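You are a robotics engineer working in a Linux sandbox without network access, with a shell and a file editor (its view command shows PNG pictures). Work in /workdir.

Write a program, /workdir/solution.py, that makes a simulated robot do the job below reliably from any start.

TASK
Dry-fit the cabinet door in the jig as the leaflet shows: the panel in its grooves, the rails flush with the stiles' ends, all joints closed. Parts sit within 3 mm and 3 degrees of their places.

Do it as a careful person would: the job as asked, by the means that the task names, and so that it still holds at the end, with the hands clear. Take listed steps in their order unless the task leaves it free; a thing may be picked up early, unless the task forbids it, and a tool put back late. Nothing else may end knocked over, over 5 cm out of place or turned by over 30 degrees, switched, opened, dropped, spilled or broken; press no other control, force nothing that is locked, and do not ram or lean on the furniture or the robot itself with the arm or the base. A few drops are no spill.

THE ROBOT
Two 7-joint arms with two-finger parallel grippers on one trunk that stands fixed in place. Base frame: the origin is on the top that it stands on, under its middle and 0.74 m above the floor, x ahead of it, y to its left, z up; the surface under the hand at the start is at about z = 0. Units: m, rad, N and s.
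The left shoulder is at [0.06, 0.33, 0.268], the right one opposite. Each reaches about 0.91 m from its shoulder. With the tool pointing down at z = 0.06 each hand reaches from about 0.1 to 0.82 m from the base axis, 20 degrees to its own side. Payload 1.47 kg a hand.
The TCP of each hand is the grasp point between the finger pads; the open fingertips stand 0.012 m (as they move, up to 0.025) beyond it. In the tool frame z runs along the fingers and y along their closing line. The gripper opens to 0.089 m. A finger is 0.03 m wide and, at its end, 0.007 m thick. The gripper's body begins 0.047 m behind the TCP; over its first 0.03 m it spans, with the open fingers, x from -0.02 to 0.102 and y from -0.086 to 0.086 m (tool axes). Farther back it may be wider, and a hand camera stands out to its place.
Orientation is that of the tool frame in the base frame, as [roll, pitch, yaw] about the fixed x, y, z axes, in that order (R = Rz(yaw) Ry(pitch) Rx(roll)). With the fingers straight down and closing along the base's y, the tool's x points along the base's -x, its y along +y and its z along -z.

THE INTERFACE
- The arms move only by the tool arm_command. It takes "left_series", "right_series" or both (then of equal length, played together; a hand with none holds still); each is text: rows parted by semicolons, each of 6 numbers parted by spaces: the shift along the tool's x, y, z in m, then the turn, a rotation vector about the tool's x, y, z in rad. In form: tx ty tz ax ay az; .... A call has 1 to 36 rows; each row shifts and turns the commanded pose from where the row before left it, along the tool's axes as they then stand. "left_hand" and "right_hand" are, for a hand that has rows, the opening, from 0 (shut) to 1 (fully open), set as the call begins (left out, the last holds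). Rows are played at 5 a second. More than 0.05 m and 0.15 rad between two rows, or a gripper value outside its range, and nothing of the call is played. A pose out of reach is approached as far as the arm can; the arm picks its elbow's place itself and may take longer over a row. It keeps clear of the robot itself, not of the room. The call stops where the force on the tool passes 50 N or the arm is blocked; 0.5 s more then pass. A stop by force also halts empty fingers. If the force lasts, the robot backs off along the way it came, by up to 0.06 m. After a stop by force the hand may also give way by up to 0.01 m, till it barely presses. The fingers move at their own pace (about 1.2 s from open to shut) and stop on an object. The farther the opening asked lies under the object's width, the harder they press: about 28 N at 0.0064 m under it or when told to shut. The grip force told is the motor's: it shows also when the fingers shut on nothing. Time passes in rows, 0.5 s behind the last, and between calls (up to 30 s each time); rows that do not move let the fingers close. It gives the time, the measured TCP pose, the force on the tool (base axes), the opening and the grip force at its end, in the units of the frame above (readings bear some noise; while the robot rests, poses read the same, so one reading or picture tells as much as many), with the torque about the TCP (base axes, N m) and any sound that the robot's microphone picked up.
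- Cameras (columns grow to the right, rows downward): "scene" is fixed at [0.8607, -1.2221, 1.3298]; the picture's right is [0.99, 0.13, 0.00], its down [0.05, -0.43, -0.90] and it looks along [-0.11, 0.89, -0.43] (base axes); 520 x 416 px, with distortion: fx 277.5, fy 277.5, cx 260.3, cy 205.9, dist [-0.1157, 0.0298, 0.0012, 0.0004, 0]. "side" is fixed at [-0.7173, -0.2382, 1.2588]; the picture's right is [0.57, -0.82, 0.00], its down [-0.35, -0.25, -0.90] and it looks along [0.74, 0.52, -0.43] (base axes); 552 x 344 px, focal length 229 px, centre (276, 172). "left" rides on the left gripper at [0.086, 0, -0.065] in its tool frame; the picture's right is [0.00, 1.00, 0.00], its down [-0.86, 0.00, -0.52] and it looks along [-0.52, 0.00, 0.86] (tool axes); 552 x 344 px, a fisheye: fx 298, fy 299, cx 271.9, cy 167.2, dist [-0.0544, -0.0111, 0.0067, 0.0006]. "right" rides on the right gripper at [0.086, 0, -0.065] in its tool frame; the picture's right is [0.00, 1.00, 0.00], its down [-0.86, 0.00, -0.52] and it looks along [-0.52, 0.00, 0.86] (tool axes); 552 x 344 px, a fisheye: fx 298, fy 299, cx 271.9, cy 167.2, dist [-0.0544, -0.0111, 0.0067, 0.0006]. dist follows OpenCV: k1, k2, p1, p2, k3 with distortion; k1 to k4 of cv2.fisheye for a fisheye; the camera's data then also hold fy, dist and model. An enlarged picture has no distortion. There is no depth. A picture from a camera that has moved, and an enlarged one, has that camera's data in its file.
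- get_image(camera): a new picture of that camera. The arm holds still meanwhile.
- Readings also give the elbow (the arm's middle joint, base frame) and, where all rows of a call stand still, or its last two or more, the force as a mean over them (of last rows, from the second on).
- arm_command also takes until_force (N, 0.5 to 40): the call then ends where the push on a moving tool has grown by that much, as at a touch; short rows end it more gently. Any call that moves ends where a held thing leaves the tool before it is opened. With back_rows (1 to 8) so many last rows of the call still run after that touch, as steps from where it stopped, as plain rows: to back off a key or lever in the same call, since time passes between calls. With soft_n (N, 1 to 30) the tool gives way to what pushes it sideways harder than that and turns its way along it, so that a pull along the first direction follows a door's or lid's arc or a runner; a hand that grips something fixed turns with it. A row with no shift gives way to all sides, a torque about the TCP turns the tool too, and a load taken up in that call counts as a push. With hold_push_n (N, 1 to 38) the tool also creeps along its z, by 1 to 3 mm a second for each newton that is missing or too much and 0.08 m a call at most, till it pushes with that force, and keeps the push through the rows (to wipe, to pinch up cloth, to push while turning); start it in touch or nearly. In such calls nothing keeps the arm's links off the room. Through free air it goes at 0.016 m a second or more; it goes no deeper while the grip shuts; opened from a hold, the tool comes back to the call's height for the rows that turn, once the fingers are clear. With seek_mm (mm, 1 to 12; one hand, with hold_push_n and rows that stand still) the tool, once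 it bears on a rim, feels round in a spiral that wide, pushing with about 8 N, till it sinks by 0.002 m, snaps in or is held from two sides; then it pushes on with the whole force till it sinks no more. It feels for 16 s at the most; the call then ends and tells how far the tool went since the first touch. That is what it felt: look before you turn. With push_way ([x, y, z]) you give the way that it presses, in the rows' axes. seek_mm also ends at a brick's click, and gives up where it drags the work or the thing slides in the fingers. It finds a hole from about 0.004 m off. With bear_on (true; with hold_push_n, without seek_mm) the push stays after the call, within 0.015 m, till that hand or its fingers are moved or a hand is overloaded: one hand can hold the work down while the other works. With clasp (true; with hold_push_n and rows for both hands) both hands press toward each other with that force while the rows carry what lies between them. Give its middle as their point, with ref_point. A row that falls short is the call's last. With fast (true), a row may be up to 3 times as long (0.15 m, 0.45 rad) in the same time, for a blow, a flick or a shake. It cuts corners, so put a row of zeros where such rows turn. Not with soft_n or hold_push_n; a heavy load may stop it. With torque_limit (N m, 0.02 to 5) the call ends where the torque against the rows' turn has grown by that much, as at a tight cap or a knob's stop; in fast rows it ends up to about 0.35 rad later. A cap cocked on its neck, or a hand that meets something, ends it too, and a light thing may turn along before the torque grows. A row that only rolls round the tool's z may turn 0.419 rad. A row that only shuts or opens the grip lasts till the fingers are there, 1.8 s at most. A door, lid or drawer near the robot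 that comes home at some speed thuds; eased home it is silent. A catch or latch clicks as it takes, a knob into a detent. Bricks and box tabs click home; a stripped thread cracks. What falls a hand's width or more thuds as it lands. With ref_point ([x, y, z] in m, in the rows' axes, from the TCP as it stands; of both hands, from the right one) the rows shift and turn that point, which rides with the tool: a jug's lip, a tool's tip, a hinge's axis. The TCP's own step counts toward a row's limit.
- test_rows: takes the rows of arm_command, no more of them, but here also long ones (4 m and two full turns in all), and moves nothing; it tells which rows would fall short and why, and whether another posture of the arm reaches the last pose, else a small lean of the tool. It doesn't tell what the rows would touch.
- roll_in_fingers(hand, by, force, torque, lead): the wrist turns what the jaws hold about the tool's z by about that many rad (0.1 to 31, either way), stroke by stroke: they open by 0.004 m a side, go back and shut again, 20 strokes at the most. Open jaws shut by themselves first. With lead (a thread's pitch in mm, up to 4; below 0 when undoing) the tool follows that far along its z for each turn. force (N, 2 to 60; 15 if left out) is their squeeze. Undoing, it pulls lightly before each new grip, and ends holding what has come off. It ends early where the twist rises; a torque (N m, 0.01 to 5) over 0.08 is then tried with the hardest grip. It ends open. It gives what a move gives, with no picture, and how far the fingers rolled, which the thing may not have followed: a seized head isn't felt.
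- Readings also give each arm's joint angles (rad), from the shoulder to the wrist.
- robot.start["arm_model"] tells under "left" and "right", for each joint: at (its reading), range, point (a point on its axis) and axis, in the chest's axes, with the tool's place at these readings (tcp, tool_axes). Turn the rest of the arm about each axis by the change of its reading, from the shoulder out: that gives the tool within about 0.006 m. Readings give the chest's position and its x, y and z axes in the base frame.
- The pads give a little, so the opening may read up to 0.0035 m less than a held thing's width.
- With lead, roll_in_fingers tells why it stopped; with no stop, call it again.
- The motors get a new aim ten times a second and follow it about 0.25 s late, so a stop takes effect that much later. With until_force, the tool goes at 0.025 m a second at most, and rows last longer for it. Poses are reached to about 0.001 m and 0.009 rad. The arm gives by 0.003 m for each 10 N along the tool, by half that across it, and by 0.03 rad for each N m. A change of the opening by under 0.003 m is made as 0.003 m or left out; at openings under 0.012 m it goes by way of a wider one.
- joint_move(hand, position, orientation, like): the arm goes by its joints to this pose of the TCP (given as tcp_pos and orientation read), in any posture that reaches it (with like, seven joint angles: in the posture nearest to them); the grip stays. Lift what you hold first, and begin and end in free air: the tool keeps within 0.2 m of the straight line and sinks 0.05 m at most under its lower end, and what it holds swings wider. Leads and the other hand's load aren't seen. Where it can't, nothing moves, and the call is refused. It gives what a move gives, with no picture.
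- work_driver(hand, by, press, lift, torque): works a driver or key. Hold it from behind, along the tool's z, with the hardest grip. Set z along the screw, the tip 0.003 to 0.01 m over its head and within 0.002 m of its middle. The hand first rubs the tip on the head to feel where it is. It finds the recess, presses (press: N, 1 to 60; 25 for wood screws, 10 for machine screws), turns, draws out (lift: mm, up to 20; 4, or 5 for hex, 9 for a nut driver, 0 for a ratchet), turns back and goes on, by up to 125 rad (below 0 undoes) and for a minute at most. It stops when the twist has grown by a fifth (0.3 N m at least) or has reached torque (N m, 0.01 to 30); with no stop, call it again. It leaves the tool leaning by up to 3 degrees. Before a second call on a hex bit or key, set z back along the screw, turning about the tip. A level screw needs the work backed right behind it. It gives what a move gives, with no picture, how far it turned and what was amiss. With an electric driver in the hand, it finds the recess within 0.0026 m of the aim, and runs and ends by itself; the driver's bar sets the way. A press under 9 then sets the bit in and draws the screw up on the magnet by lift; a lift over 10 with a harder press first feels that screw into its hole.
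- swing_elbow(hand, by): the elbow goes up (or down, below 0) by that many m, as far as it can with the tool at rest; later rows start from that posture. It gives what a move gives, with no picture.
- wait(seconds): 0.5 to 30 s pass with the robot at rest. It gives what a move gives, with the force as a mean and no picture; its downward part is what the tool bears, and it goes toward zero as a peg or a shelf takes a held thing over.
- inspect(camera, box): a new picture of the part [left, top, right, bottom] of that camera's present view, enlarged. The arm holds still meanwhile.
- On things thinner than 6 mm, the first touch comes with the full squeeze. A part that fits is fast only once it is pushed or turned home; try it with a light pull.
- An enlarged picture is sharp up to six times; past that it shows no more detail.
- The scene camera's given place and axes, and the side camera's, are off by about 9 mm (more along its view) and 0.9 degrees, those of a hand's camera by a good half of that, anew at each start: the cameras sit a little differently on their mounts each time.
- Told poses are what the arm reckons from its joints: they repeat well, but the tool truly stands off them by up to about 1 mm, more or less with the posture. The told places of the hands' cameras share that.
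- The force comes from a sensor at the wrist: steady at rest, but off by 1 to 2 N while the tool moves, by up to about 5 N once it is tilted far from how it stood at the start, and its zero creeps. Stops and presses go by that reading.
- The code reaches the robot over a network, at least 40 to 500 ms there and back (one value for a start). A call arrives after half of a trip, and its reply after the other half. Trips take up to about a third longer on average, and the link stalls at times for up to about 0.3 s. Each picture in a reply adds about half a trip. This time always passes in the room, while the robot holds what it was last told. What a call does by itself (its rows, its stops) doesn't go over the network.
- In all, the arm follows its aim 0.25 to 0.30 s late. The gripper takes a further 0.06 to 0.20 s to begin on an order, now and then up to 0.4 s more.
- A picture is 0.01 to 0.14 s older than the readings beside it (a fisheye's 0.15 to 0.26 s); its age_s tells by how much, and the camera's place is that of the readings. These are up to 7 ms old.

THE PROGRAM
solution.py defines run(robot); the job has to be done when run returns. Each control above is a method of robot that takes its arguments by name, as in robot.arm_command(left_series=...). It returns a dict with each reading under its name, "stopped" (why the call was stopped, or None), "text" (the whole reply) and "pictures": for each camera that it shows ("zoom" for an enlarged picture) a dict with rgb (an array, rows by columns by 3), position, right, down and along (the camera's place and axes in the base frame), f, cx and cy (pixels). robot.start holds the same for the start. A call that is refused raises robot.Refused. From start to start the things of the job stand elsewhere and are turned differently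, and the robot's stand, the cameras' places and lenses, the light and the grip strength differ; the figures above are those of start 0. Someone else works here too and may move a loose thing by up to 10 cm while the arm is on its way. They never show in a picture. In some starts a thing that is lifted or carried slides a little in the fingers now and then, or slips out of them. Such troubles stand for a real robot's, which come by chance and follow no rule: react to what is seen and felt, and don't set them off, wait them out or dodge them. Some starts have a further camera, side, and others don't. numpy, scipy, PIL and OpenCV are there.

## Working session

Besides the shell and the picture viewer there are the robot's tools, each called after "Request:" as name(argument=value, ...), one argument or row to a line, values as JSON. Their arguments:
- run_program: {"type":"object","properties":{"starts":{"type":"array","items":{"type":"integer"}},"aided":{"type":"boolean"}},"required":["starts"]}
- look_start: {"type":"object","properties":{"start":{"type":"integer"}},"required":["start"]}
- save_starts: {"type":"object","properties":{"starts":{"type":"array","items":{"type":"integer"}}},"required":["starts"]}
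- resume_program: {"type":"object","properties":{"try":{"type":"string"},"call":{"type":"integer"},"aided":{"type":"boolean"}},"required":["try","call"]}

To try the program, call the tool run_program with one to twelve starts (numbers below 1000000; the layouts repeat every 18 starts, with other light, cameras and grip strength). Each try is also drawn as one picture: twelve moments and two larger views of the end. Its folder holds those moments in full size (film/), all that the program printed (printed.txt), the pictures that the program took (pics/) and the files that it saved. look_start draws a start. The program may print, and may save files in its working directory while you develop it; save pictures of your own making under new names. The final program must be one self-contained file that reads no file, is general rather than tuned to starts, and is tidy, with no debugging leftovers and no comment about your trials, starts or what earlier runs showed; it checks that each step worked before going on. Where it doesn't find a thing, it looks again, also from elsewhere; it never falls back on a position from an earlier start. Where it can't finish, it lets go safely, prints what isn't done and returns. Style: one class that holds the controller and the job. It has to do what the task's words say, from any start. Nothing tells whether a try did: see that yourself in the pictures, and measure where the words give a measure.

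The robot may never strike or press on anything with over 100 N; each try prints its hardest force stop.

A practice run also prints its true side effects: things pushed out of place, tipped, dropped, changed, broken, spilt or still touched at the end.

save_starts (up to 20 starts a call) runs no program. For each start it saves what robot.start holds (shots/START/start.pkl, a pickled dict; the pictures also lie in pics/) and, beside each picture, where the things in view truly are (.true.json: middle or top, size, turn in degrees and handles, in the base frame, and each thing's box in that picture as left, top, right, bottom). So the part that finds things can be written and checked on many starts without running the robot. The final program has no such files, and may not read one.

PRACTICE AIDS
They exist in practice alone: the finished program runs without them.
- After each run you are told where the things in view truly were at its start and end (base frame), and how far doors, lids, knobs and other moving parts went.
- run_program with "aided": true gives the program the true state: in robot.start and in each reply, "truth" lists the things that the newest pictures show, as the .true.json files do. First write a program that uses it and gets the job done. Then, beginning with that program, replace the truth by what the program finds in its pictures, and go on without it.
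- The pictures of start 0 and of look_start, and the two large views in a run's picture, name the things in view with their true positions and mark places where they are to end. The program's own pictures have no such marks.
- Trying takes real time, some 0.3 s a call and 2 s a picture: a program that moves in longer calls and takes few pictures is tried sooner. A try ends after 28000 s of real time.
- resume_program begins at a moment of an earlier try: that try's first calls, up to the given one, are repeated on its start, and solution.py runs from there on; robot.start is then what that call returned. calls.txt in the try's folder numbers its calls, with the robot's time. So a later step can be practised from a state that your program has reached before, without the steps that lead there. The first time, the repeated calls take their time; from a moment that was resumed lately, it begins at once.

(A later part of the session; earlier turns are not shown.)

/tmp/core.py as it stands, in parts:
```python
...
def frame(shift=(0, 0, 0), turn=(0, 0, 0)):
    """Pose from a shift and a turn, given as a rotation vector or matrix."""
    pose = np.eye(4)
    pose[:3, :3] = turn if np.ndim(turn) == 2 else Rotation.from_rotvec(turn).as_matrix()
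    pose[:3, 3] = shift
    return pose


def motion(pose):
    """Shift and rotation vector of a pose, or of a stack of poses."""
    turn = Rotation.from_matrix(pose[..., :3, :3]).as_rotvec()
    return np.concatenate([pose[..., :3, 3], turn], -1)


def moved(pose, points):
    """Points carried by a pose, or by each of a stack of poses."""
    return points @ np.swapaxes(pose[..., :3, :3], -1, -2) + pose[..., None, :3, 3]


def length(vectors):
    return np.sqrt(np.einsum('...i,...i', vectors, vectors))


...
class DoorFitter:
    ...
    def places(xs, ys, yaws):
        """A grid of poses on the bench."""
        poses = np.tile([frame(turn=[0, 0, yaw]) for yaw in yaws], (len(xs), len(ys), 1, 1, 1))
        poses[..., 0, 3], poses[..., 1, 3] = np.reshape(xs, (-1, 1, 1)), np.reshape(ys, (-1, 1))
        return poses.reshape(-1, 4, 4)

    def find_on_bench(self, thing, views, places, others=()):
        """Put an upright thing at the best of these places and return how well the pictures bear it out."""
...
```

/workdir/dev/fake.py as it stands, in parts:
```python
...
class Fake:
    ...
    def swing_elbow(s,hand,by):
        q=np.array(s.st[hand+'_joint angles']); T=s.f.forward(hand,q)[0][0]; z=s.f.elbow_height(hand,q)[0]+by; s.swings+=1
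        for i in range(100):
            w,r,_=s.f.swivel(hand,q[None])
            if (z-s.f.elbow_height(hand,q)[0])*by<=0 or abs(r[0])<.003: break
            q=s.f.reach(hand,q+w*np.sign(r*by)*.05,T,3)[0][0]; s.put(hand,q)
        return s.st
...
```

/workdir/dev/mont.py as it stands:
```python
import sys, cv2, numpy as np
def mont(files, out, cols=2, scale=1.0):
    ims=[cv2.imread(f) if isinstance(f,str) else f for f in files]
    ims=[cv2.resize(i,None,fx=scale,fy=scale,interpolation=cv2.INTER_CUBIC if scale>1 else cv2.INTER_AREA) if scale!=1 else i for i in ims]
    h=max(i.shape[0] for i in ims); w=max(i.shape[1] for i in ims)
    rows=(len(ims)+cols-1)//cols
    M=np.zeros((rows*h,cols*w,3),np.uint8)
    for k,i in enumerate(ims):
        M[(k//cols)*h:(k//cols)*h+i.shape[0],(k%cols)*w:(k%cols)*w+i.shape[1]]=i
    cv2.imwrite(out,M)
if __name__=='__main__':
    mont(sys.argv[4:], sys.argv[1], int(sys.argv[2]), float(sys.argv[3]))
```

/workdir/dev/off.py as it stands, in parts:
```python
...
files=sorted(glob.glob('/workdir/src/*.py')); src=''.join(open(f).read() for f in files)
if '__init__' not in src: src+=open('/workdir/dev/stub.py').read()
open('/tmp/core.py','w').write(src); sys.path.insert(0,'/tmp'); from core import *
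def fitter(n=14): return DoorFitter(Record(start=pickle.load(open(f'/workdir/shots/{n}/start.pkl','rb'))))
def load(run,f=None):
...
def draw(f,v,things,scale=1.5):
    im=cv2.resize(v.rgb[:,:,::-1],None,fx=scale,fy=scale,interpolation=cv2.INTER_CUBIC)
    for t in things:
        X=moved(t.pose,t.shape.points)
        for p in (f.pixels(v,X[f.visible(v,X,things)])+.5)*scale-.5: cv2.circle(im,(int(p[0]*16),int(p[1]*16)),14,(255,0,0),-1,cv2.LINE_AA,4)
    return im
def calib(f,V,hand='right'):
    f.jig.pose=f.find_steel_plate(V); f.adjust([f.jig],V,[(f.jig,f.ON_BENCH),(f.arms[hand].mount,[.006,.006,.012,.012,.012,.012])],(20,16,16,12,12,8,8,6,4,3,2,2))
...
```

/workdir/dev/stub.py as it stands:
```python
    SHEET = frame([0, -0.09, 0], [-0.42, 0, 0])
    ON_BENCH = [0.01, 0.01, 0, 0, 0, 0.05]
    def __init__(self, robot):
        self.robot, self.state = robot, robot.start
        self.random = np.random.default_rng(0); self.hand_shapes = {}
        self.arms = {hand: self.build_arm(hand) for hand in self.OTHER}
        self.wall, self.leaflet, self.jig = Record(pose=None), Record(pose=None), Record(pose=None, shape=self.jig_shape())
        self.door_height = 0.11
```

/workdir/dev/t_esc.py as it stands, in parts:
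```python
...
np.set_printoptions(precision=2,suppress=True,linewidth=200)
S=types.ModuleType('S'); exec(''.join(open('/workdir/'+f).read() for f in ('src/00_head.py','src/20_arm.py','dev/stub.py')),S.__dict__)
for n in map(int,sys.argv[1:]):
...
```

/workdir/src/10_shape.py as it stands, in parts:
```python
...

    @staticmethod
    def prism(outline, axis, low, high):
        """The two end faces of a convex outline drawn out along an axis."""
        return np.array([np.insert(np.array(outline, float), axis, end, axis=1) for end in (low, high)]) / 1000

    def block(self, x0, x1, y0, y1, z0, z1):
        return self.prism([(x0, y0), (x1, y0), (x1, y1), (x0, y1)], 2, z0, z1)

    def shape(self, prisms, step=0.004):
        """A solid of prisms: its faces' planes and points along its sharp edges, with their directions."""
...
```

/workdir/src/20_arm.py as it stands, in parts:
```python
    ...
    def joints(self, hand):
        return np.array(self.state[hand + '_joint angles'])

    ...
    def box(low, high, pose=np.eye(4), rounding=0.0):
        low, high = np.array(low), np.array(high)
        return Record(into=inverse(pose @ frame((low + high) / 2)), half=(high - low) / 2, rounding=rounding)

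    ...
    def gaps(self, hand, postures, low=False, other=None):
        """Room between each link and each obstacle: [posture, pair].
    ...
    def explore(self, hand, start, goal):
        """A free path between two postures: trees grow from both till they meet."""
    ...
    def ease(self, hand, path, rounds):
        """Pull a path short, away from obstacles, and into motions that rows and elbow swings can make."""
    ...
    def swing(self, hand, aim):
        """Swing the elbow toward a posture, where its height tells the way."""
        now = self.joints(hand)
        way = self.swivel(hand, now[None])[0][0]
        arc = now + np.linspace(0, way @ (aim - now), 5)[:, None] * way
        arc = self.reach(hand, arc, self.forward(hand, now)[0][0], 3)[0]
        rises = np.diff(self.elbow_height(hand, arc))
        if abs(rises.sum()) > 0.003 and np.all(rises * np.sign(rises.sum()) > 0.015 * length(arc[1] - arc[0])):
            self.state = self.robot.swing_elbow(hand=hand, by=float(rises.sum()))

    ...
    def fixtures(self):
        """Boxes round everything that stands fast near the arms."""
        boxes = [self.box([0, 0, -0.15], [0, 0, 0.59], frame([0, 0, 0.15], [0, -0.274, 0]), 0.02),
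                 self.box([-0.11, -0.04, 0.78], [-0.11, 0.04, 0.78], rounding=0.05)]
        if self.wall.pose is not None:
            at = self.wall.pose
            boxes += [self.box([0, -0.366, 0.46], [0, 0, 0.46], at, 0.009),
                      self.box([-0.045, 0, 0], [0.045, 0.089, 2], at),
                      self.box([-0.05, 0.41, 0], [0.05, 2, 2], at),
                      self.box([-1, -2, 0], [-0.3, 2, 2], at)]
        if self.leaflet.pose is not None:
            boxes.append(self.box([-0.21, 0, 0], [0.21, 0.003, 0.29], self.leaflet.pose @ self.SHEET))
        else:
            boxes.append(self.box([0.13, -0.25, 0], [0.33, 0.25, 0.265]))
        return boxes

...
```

Request:
run_program(
  starts=[14],
  aided=true,
)

```text
start 14: the program ran to its end; ended at 64 s after 37 calls; force stops 0; side effects: none; picture: runs/017_start14/film.png
truly, at the start (base frame, m): door jig middle [0.455, 0.03, 0.055], turned 117.0 degrees; grooved stile middle [0.518, -0.375, 0.033], turned 19.0 degrees; tenoned rail middle [0.373, 0.409, 0.047], turned -56.0 degrees; tenoned rail middle [0.475, 0.237, 0.015], turned 140.0 degrees; thin door panel middle [0.445, 0.36, 0.056], turned 90.0 degrees; grooved stile middle [0.524, -0.279, 0.038], turned 173.0 degrees; leaflet middle [0.186, -0.047, 0.133], turned 86.0 degrees
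truly, at the end (base frame, m): door jig middle [0.455, 0.03, 0.055], turned 117.0 degrees; grooved stile middle [0.518, -0.375, 0.033], turned 19.0 degrees; tenoned rail middle [0.373, 0.409, 0.047], turned -56.0 degrees; tenoned rail middle [0.475, 0.237, 0.015], turned 140.0 degrees; thin door panel middle [0.445, 0.36, 0.056], turned 90.0 degrees; grooved stile middle [0.524, -0.279, 0.038], turned 173.0 degrees; stile board middle [0.528, -0.244, 0.011], turned 83.0 degrees; leaflet middle [0.193, 0.003, 0.133], turned 95.0 degrees
83, 1.838] [-0.213, 0.634, -0.438, 1.094, 0.255, 1.461, -2.126]
[-0.213  0.634 -0.438] -11.3 ['the right upper arm leant on something, up to 6 N']
arm_command the right upper arm leant on something, up to 6 N [-1.662, -0.291, 0.407, 2.128, 0.119, 1.283, 1.838] [-0.232, 0.635, -0.442, 1.098, 0.257, 1.457, -2.131]
[-0.232  0.635 -0.442] -12.3 ['the right upper arm leant on something, up to 6 N']
arm_command the right upper arm leant on something, up to 7 N [-1.662, -0.291, 0.407, 2.128, 0.119, 1.283, 1.838] [-0.26, 0.641, -0.445, 1.087, 0.265, 1.47, -2.129]
[-0.26   0.641 -0.445] -13.7 ['the right upper arm leant on something, up to 7 N']
[-0.278  0.639 -0.454] -14.5 []
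[-0.3    0.639 -0.457] -15.4 []
[-0.326  0.644 -0.463] -16.4 []
arm_command the right upper arm leant on something, up to 10 N [-1.662, -0.291, 0.407, 2.128, 0.119, 1.283, 1.838] [-0.349, 0.646, -0.466, 1.086, 0.276, 1.47, -2.136]
[-0.349  0.646 -0.466] -17.2 ['the right upper arm leant on something, up to 10 N']
arm_command the right upper arm leant on something, up to 4 N [-1.662, -0.291, 0.407, 2.128, 0.119, 1.283, 1.838] [-0.367, 0.639, -0.473, 1.096, 0.279, 1.463, -2.133]
[-0.367  0.639 -0.473] -17.6 ['the right upper arm leant on something, up to 4 N']
arm_command the right upper arm leant on something, up to 5 N [-1.662, -0.291, 0.407, 2.128, 0.117, 1.283, 1.838] [-0.389, 0.637, -0.476, 1.1, 0.281, 1.461, -2.142]
[-0.389  0.637 -0.476] -18.1 ['the right upper arm leant on something, up to 5 N']
[-0.412  0.642 -0.483] -19.0 []
arm_command the right upper arm leant on something, up to 6 N [-1.662, -0.291, 0.407, 2.128, 0.117, 1.283, 1.838] [-0.433, 0.644, -0.489, 1.093, 0.284, 1.464, -2.14]
[-0.433  0.644 -0.489] -20.2 ['the right upper arm leant on something, up to 6 N']
arm_command the right upper arm leant on something, up to 5 N [-1.662, -0.291, 0.407, 2.128, 0.117, 1.283, 1.838] [-0.454, 0.644, -0.494, 1.096, 0.288, 1.464, -2.145]
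[-0.454  0.644 -0.494] -21.2 ['the right upper arm leant on something, up to 5 N']
arm_command the right upper arm leant on something, up to 8 N [-1.662, -0.291, 0.407, 2.128, 0.117, 1.283, 1.838] [-0.457, 0.661, -0.543, 1.079, 0.325, 1.485, -2.155]
[-0.457  0.661 -0.543] -21.4 ['the right upper arm leant on something, up to 8 N']
[ 0.211 -0.256  0.1  ] [1.0, -1.2, -1.1] [ 0.372 -0.145 -0.134  2.665  0.148  1.356  0.157]
[{'name': 'leaflet', 'centre': [0.193, 0.003, 0.133], 'size': [0.42, 0.193, 0.265], 'yaw': 95.0, 'tilt': 0, 'foot_top_z': [0.0, 0.265]}]
```

```bash
cd /workdir; grep -v "^arm_command" runs/017_start14/printed.txt | head -8; head -3 runs/017_start14/printed.txt; python3 - <<'E'
import cv2,glob,sys; sys.path.insert(0,'dev')
from mont import mont
mont([cv2.imread(f)[130:370,110:370] for f in sorted(glob.glob('runs/017_start14/film/*'))],'view/a.png',4,1.5)
E
```

```text
[ 0.089  0.616 -0.312] 7.1 []
[ 0.072  0.614 -0.319] 6.3 []
[ 0.044  0.618 -0.321] 4.6 []
[ 0.026  0.62  -0.33 ] 3.6 []
[ 0.002  0.628 -0.333] 1.9 []
[-0.023  0.616 -0.337] 0.5 []
[-0.038  0.623 -0.346] -0.6 ['the right upper arm leant on something, up to 10 N']
[-0.065  0.627 -0.349] -2.5 ['the right upper arm leant on something, up to 8 N']
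[ 0.089  0.616 -0.312] 7.1 []
[ 0.072  0.614 -0.319] 6.3 []
[ 0.044  0.618 -0.321] 4.6 []
```

View /workdir/view/a.png

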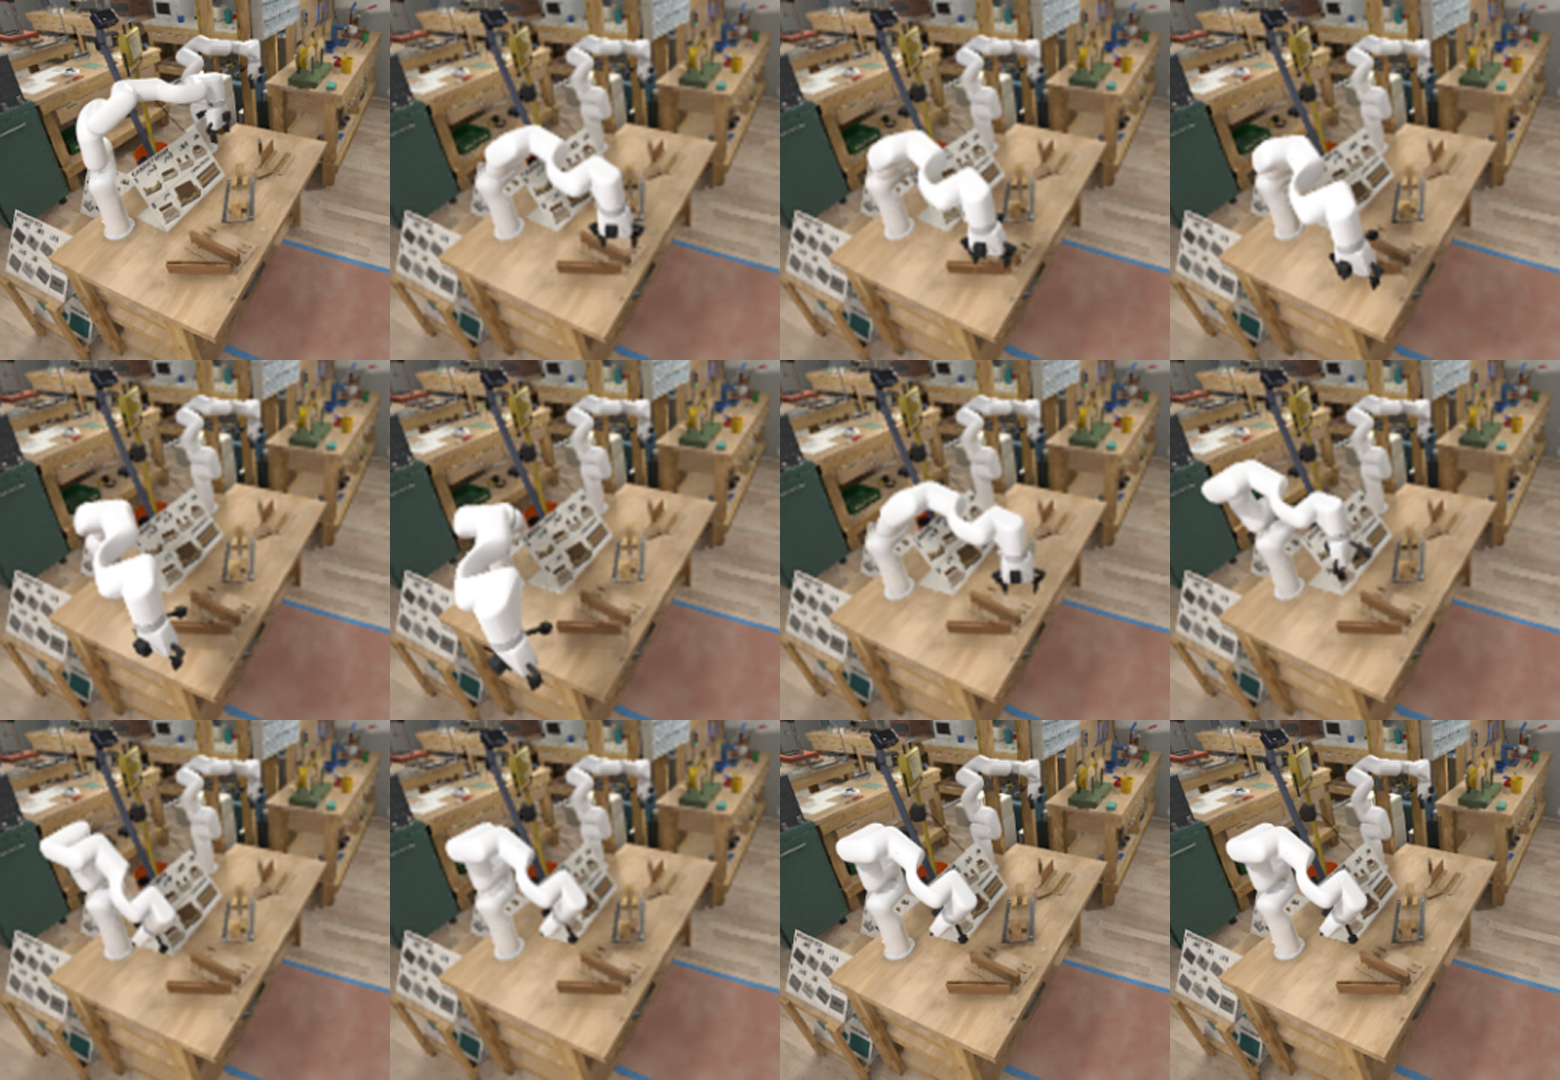

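```bash
cd /workdir; python3 - <<'E'
s=open('src/20_arm.py').read()
s=s.replace("""        if abs(rises.sum()) > 0.003 and np.all(rises * np.sign(rises.sum()) > 0.015 * length(arc[1] - arc[0])):
            self.state = self.robot.swing_elbow(hand=hand, by=float(rises.sum()))""","""        rise = rises[np.cumprod(rises * rises[0] > 0) > 0].sum()
        if abs(rise) > 0.002 and abs(rises[0]) > 0.012 * length(arc[1] - arc[0]):
            self.state = self.robot.swing_elbow(hand=hand, by=float(rise))""")
s=s.replace("self.box([-0.21, 0, 0], [0.21, 0.003, 0.29], self.leaflet.pose @ self.SHEET)","self.box([-0.21, 0, 0], [0.21, 0.002, 0.297], self.leaflet.pose @ self.SHEET)")
open('src/20_arm.py','w').write(s)
s=open('dev/stub.py').read().replace("frame([0, -0.09, 0], [-0.42, 0, 0])","frame([0, -0.0965, 0.007], [-np.pi / 6, 0, 0])"); open('dev/stub.py','w').write(s)
E
cat > dev/lay.py <<'E'
LEAF={0:(.197,.043,80),1:(.19,.045,98),2:(.184,-.006,93),4:(.206,.033,92),5:(.174,.041,89),6:(.165,.003,87),7:(.169,.016,88),8:(.208,.033,89),9:(.197,.014,92),10:(.206,-.017,86),12:(.196,-.036,81),14:(.186,-.047,86),16:(.177,-.046,87),17:(.198,.042,88)}
E
cat > /tmp/t.py <<'E'
from off import *
from lay import LEAF
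f=fitter(40); f.state=dict(f.state); f.state['right_joint angles']=f.REST['right']; f.wall.pose=frame([-.002,.517,0]); f.leaflet.pose=frame([.2,-.04,0],[0,0,np.pi/2])
P0=f.ease('left',f.explore('left',f.joints('left'),np.array(f.REST['left'])),80)
for k in (0,1,2,4,5,6,7,8,17):
    x,y,a=LEAF[k]; f.wall.pose=frame([-.002,.517+.1*(k==1),0]); P=P0
    for s in (.04,.02,0):
        f.leaflet.pose=frame([x+.5*s,y-.86*s,0],[0,0,np.radians(a)]); P=f.ease('left',P,30); g=f.gaps('left',P).reshape(len(P),7,-1); l=g[:,0,-2].min()/5; g[:,0,-2]=1; i=np.abs(P[:,0]+1.33+9*(P[:,1]>-.4)).argmin()
        c=moved(f.leaflet.pose,np.array([[.21,.052,0]]))[0]-[.06,.33,0]
        print(k,s,'corner %.3f leaf gap %.1f other %.1f'%(length(c),l*1e3,g[P[:,1]<-.6][5:].min()*1e3),P[i].round(2))
E
dev/py /tmp/t.py
```

```text
0 0.04 corner 0.177 leaf gap 23.8 other 11.2 [-1.32 -1.34  1.07  1.78  0.38  0.91 -0.41]
0 0.02 corner 0.159 leaf gap 13.2 other 11.1 [-1.34 -1.34  1.08  1.79  0.37  0.91 -0.39]
0 0 corner 0.141 leaf gap 6.2 other 13.0 [-1.33 -1.34  1.06  1.79  0.38  0.91 -0.39]
1 0.04 corner 0.137 leaf gap 6.2 other 46.8 [-1.35 -1.03  1.08  1.81  0.31  0.88 -0.32]
1 0.02 corner 0.118 leaf gap -7.7 other 49.3 [-1.35 -0.94  0.94  1.8   0.42  1.07 -0.57]
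1 0 corner 0.098 leaf gap -27.2 other 50.1 [-1.34 -0.9   0.89  1.86  0.51  1.21 -0.8 ]
2 0.04 corner 0.182 leaf gap 11.0 other 11.3 [-1.32 -1.34  1.08  1.78  0.38  0.91 -0.41]
2 0.02 corner 0.163 leaf gap 4.3 other 13.1 [-1.34 -1.24  1.06  1.79  0.36  0.91 -0.38]
2 0 corner 0.143 leaf gap -7.3 other 13.4 [-1.34 -1.24  1.05  1.79  0.35  0.91 -0.39]
4 0.04 corner 0.163 leaf gap 7.6 other 13.4 [-1.35 -1.35  1.08  1.79  0.36  0.91 -0.38]
4 0.02 corner 0.144 leaf gap 3.9 other 13.6 [-1.34 -1.24  1.08  1.8   0.29  0.91 -0.38]
4 0 corner 0.124 leaf gap -10.8 other 13.4 [-1.33 -1.25  0.98  1.75  0.38  1.1  -0.58]
5 0.04 corner 0.141 leaf gap -1.4 other 13.1 [-1.31 -1.25  1.11  1.8   0.32  0.92 -0.36]
5 0.02 corner 0.122 leaf gap -14.6 other 12.7 [-1.32 -1.25  1.05  1.77  0.36  1.05 -0.51]
5 0 corner 0.102 leaf gap -26.1 other 12.4 [-1.31 -1.25  1.02  1.75  0.36  1.14 -0.69]
6 0.04 corner 0.171 leaf gap 1.5 other 11.3 [-1.32 -1.34  1.08  1.78  0.38  0.91 -0.4 ]
6 0.02 corner 0.151 leaf gap 1.0 other 11.8 [-1.34 -1.22  1.06  1.79  0.34  0.91 -0.41]
6 0 corner 0.131 leaf gap -10.2 other 11.8 [-1.31 -1.22  1.06  1.79  0.33  0.91 -0.41]
7 0.04 corner 0.161 leaf gap 5.1 other 13.2 [-1.32 -1.27  1.1   1.8   0.33  0.88 -0.33]
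7 0.02 corner 0.141 leaf gap -3.2 other 11.4 [-1.34 -1.21  1.07  1.79  0.33  0.92 -0.4 ]
7 0 corner 0.121 leaf gap -15.4 other 11.0 [-1.33 -1.22  1.03  1.75  0.43  1.11 -0.57]
8 0.04 corner 0.170 leaf gap 7.5 other 11.3 [-1.32 -1.34  1.08  1.78  0.38  0.91 -0.41]
8 0.02 corner 0.151 leaf gap 6.4 other 13.1 [-1.32 -1.34  1.04  1.79  0.38  0.91 -0.39]
8 0 corner 0.132 leaf gap -2.2 other 13.1 [-1.35 -1.22  1.05  1.78  0.29  0.95 -0.42]
17 0.04 corner 0.158 leaf gap 0.8 other 11.3 [-1.32 -1.34  1.08  1.78  0.39  0.91 -0.41]
17 0.02 corner 0.139 leaf gap 2.9 other 13.1 [-1.35 -1.25  1.07  1.8   0.27  0.91 -0.37]
17 0 corner 0.121 leaf gap -11.2 other 13.0 [-1.35 -1.26  0.99  1.74  0.33  1.07 -0.6 ]
```

```bash
cd /workdir; python3 - <<'E'
s=open('src/10_shape.py').read()
s=s.replace('''    @staticmethod
    def fingertip''','''    def room_shape(self):
        """Bench top, the stud that stands in it and the rod on that stud, from the stud's foot."""
        ring = [(8.3 * np.cos(a), 460 + 8.3 * np.sin(a)) for a in np.arange(4) * np.pi / 2]
        return self.shape([self.block(-140, 702, -1080, 133, -2, 0), self.block(-45, 45, 0, 89, 0, 900),
                           self.prism(ring, 1, -374, 0)], 0.012)

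    def leaflet_shape(self):
        """The sheet, leaning back toward +y."""
        return self.shape([self.prism([(-96.5, 7), (-95.5, 6.4), (53, 263.6), (52, 264.2)], 0, -210, 210)], 0.012)

    @staticmethod
    def fingertip''')
open('src/10_shape.py','w').write(s)
E
cat > /tmp/t.py <<'E'
from off import *
for r in ('016_start37','016_start5','016_start14'):
    f,V=load(r); calib(f,V[:4]); t=time.time()
    f.leaflet.shape=f.leaflet_shape(); f.wall.shape=f.room_shape()
    s=f.find_on_bench(f.leaflet,V[8:10],f.places(np.arange(.12,.28,.008),np.arange(-.13,.13,.008),np.radians(np.arange(70,111,2.)))); print('leaf',s,motion(f.leaflet.pose)*[1,1,1,1,1,57.3],time.time()-t)
    s=f.find_on_bench(f.wall,V[4:],f.places(np.arange(-.08,.08,.008),np.arange(.3,.75,.008),np.radians(np.arange(-6,6.1,1.))),[f.leaflet]); print('room',s,motion(f.wall.pose)*[1,1,1,1,1,57.3],time.time()-t)
f.wall.pose=frame([-.002,.517,0])
mont([draw(f,V[k],[f.wall,f.leaflet],1) for k in (5,6,8,9,11,12)],'/workdir/view/a.png',3,1)
E
dev/py /tmp/t.py
```

```text
leaf 0.7733655100608294 [ 0.1832  0.056  -0.      0.      0.     98.2491] 0.3840649127960205
room 0.35058674641037 [ 0.0203  0.502  -0.      0.     -0.     -1.7615] 1.908067226409912
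leaf 0.7101828934373265 [ 0.1682  0.0412 -0.     -0.      0.     89.029 ] 0.39222240447998047
room 0.44367645392922717 [ 0.0021  0.473  -0.     -0.      0.     -0.2627] 1.936615228652954
leaf 0.7899684563786586 [ 0.1802 -0.0451  0.      0.     -0.     85.7908] 0.3974473476409912
room 0.3356619116224903 [ 0.013   0.6782  0.     -0.      0.     -0.9628] 1.9924144744873047
```

View /workdir/view/a.png

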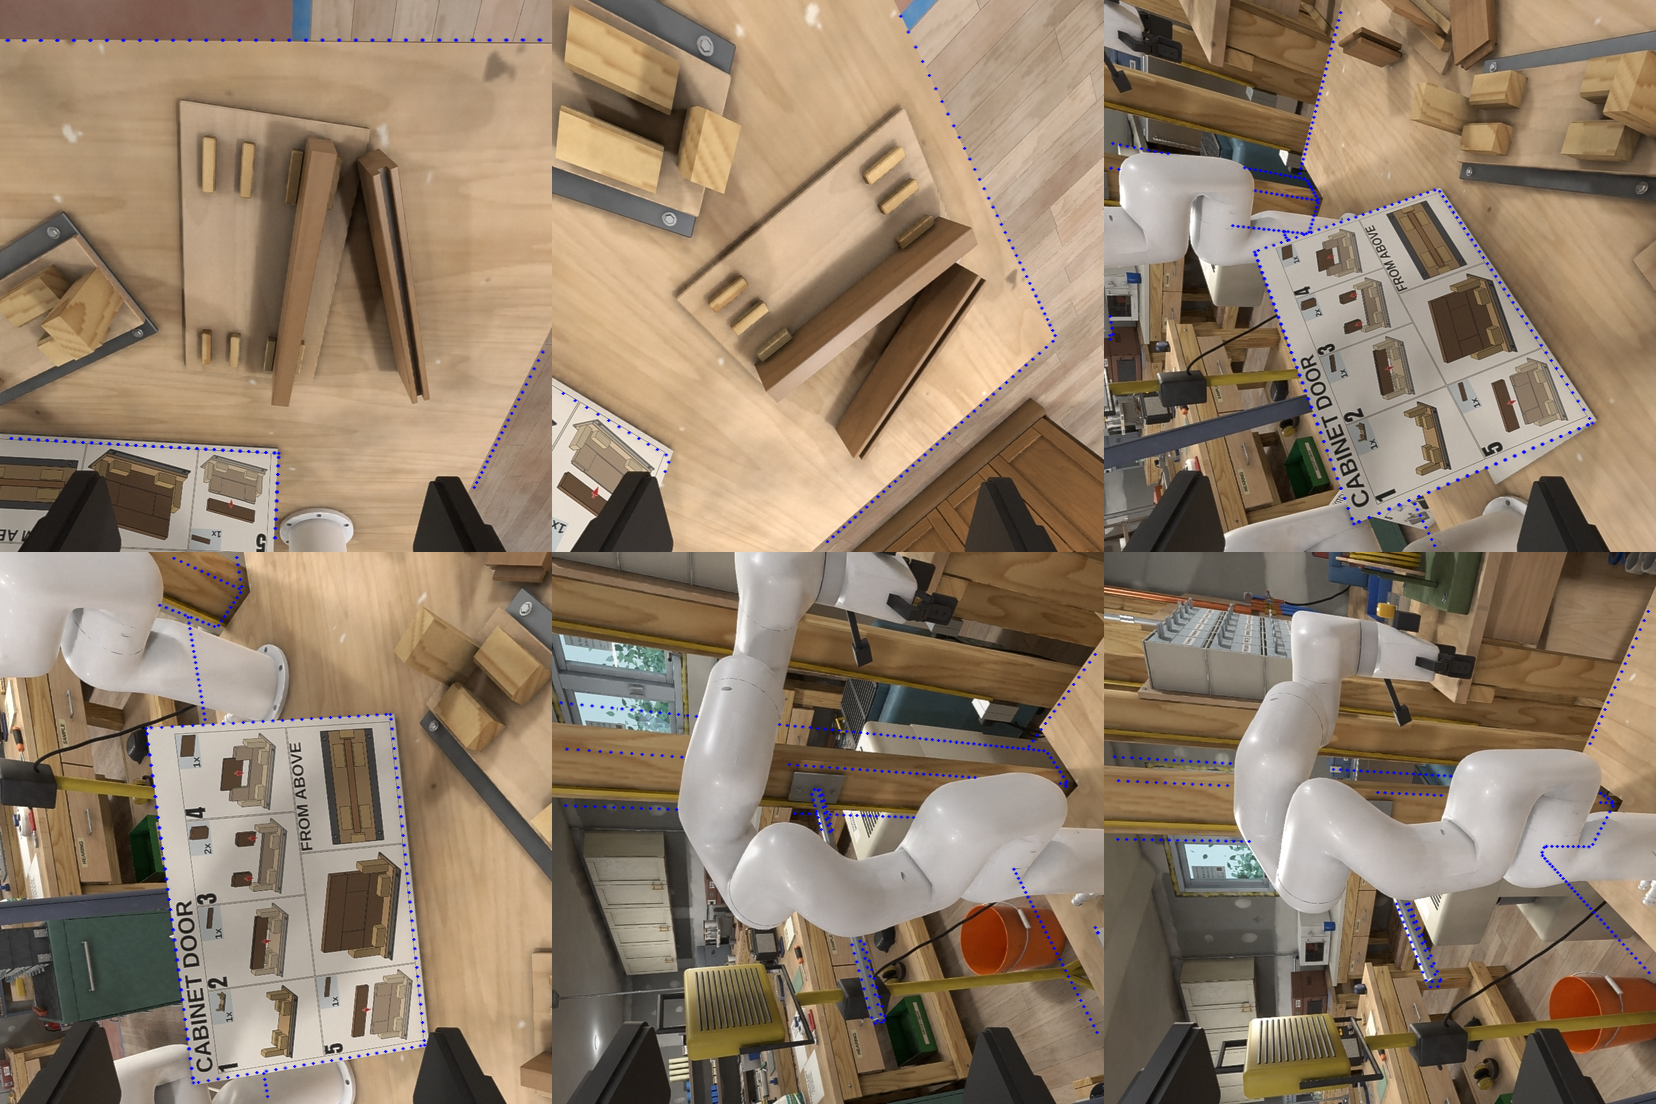

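```bash
cd /workdir && ls -la . src dev
```

```text
.:
total 84
drwxr-xr-x  9 agent agent  4096 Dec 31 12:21 .
drwxr-xr-x 22 root  root   4096 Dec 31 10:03 ..
drwxr-xr-x  2 agent agent  4096 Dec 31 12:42 dev
drwxr-xr-x  2 agent agent  4096 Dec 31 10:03 pics
drwxr-xr-x 29 agent agent  4096 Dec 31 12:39 runs
drwxr-xr-x 66 agent agent  4096 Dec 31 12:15 shots
-rw-r--r--  1 agent agent 38881 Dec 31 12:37 solution.py
drwxr-xr-x  2 agent agent  4096 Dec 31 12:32 src
drwxr-xr-x  3 agent agent  4096 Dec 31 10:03 start0
drwxr-xr-x  2 agent agent  4096 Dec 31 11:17 view

dev:
total 104
drwxr-xr-x 2 agent agent 4096 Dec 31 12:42 .
drwxr-xr-x 9 agent agent 4096 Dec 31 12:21 ..
-rw-r--r-- 1 agent agent  768 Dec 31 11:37 arm_nodes.npy
-rw-r--r-- 1 agent agent 3052 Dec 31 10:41 base0.py
-rw-r--r-- 1 agent agent 2480 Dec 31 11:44 coll.py
-rw-r--r-- 1 agent agent 1246 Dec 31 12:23 collect1.py
-rw-r--r-- 1 agent agent 2103 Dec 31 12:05 ctl.py
-rw-r--r-- 1 agent agent 1746 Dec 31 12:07 ctl2.py
-rw-r--r-- 1 agent agent 1515 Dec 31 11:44 esc.py
-rw-r--r-- 1 agent agent 1553 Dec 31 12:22 fake.py
-rw-r--r-- 1 agent agent 3352 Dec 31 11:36 fitarm.py
-rw-r--r-- 1 agent agent 2127 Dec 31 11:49 fitjig.py
-rw-r--r-- 1 agent agent 2105 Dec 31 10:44 kin.py
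-rw-r--r-- 1 agent agent  254 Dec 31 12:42 lay.py
-rw-r--r-- 1 agent agent 1248 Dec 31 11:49 meas.py
-rw-r--r-- 1 agent agent  654 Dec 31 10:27 mont.py
-rw-r--r-- 1 agent agent 1842 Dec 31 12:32 off.py
-rw-r--r-- 1 agent agent  339 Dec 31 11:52 pk.py
-rwxr-xr-x 1 agent agent  105 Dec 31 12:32 py
-rw-r--r-- 1 agent agent  421 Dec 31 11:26 sil.py
-rw-r--r-- 1 agent agent  483 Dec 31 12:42 stub.py
-rw-r--r-- 1 agent agent  908 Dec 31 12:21 t_esc.py
-rw-r--r-- 1 agent agent 1324 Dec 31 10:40 tri.py
-rw-r--r-- 1 agent agent 4209 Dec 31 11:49 vis.py
-rw-r--r-- 1 agent agent  462 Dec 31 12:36 watch.py

src:
total 56
drwxr-xr-x 2 agent agent  4096 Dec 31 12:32 .
drwxr-xr-x 9 agent agent  4096 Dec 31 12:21 ..
-rw-r--r-- 1 agent agent  1415 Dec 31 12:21 00_head.py
-rw-r--r-- 1 agent agent  4831 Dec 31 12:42 10_shape.py
-rw-r--r-- 1 agent agent 18699 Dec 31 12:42 20_arm.py
-rw-r--r-- 1 agent agent  2129 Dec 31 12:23 30_look.py
-rw-r--r-- 1 agent agent 10151 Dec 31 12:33 40_fit.py
```

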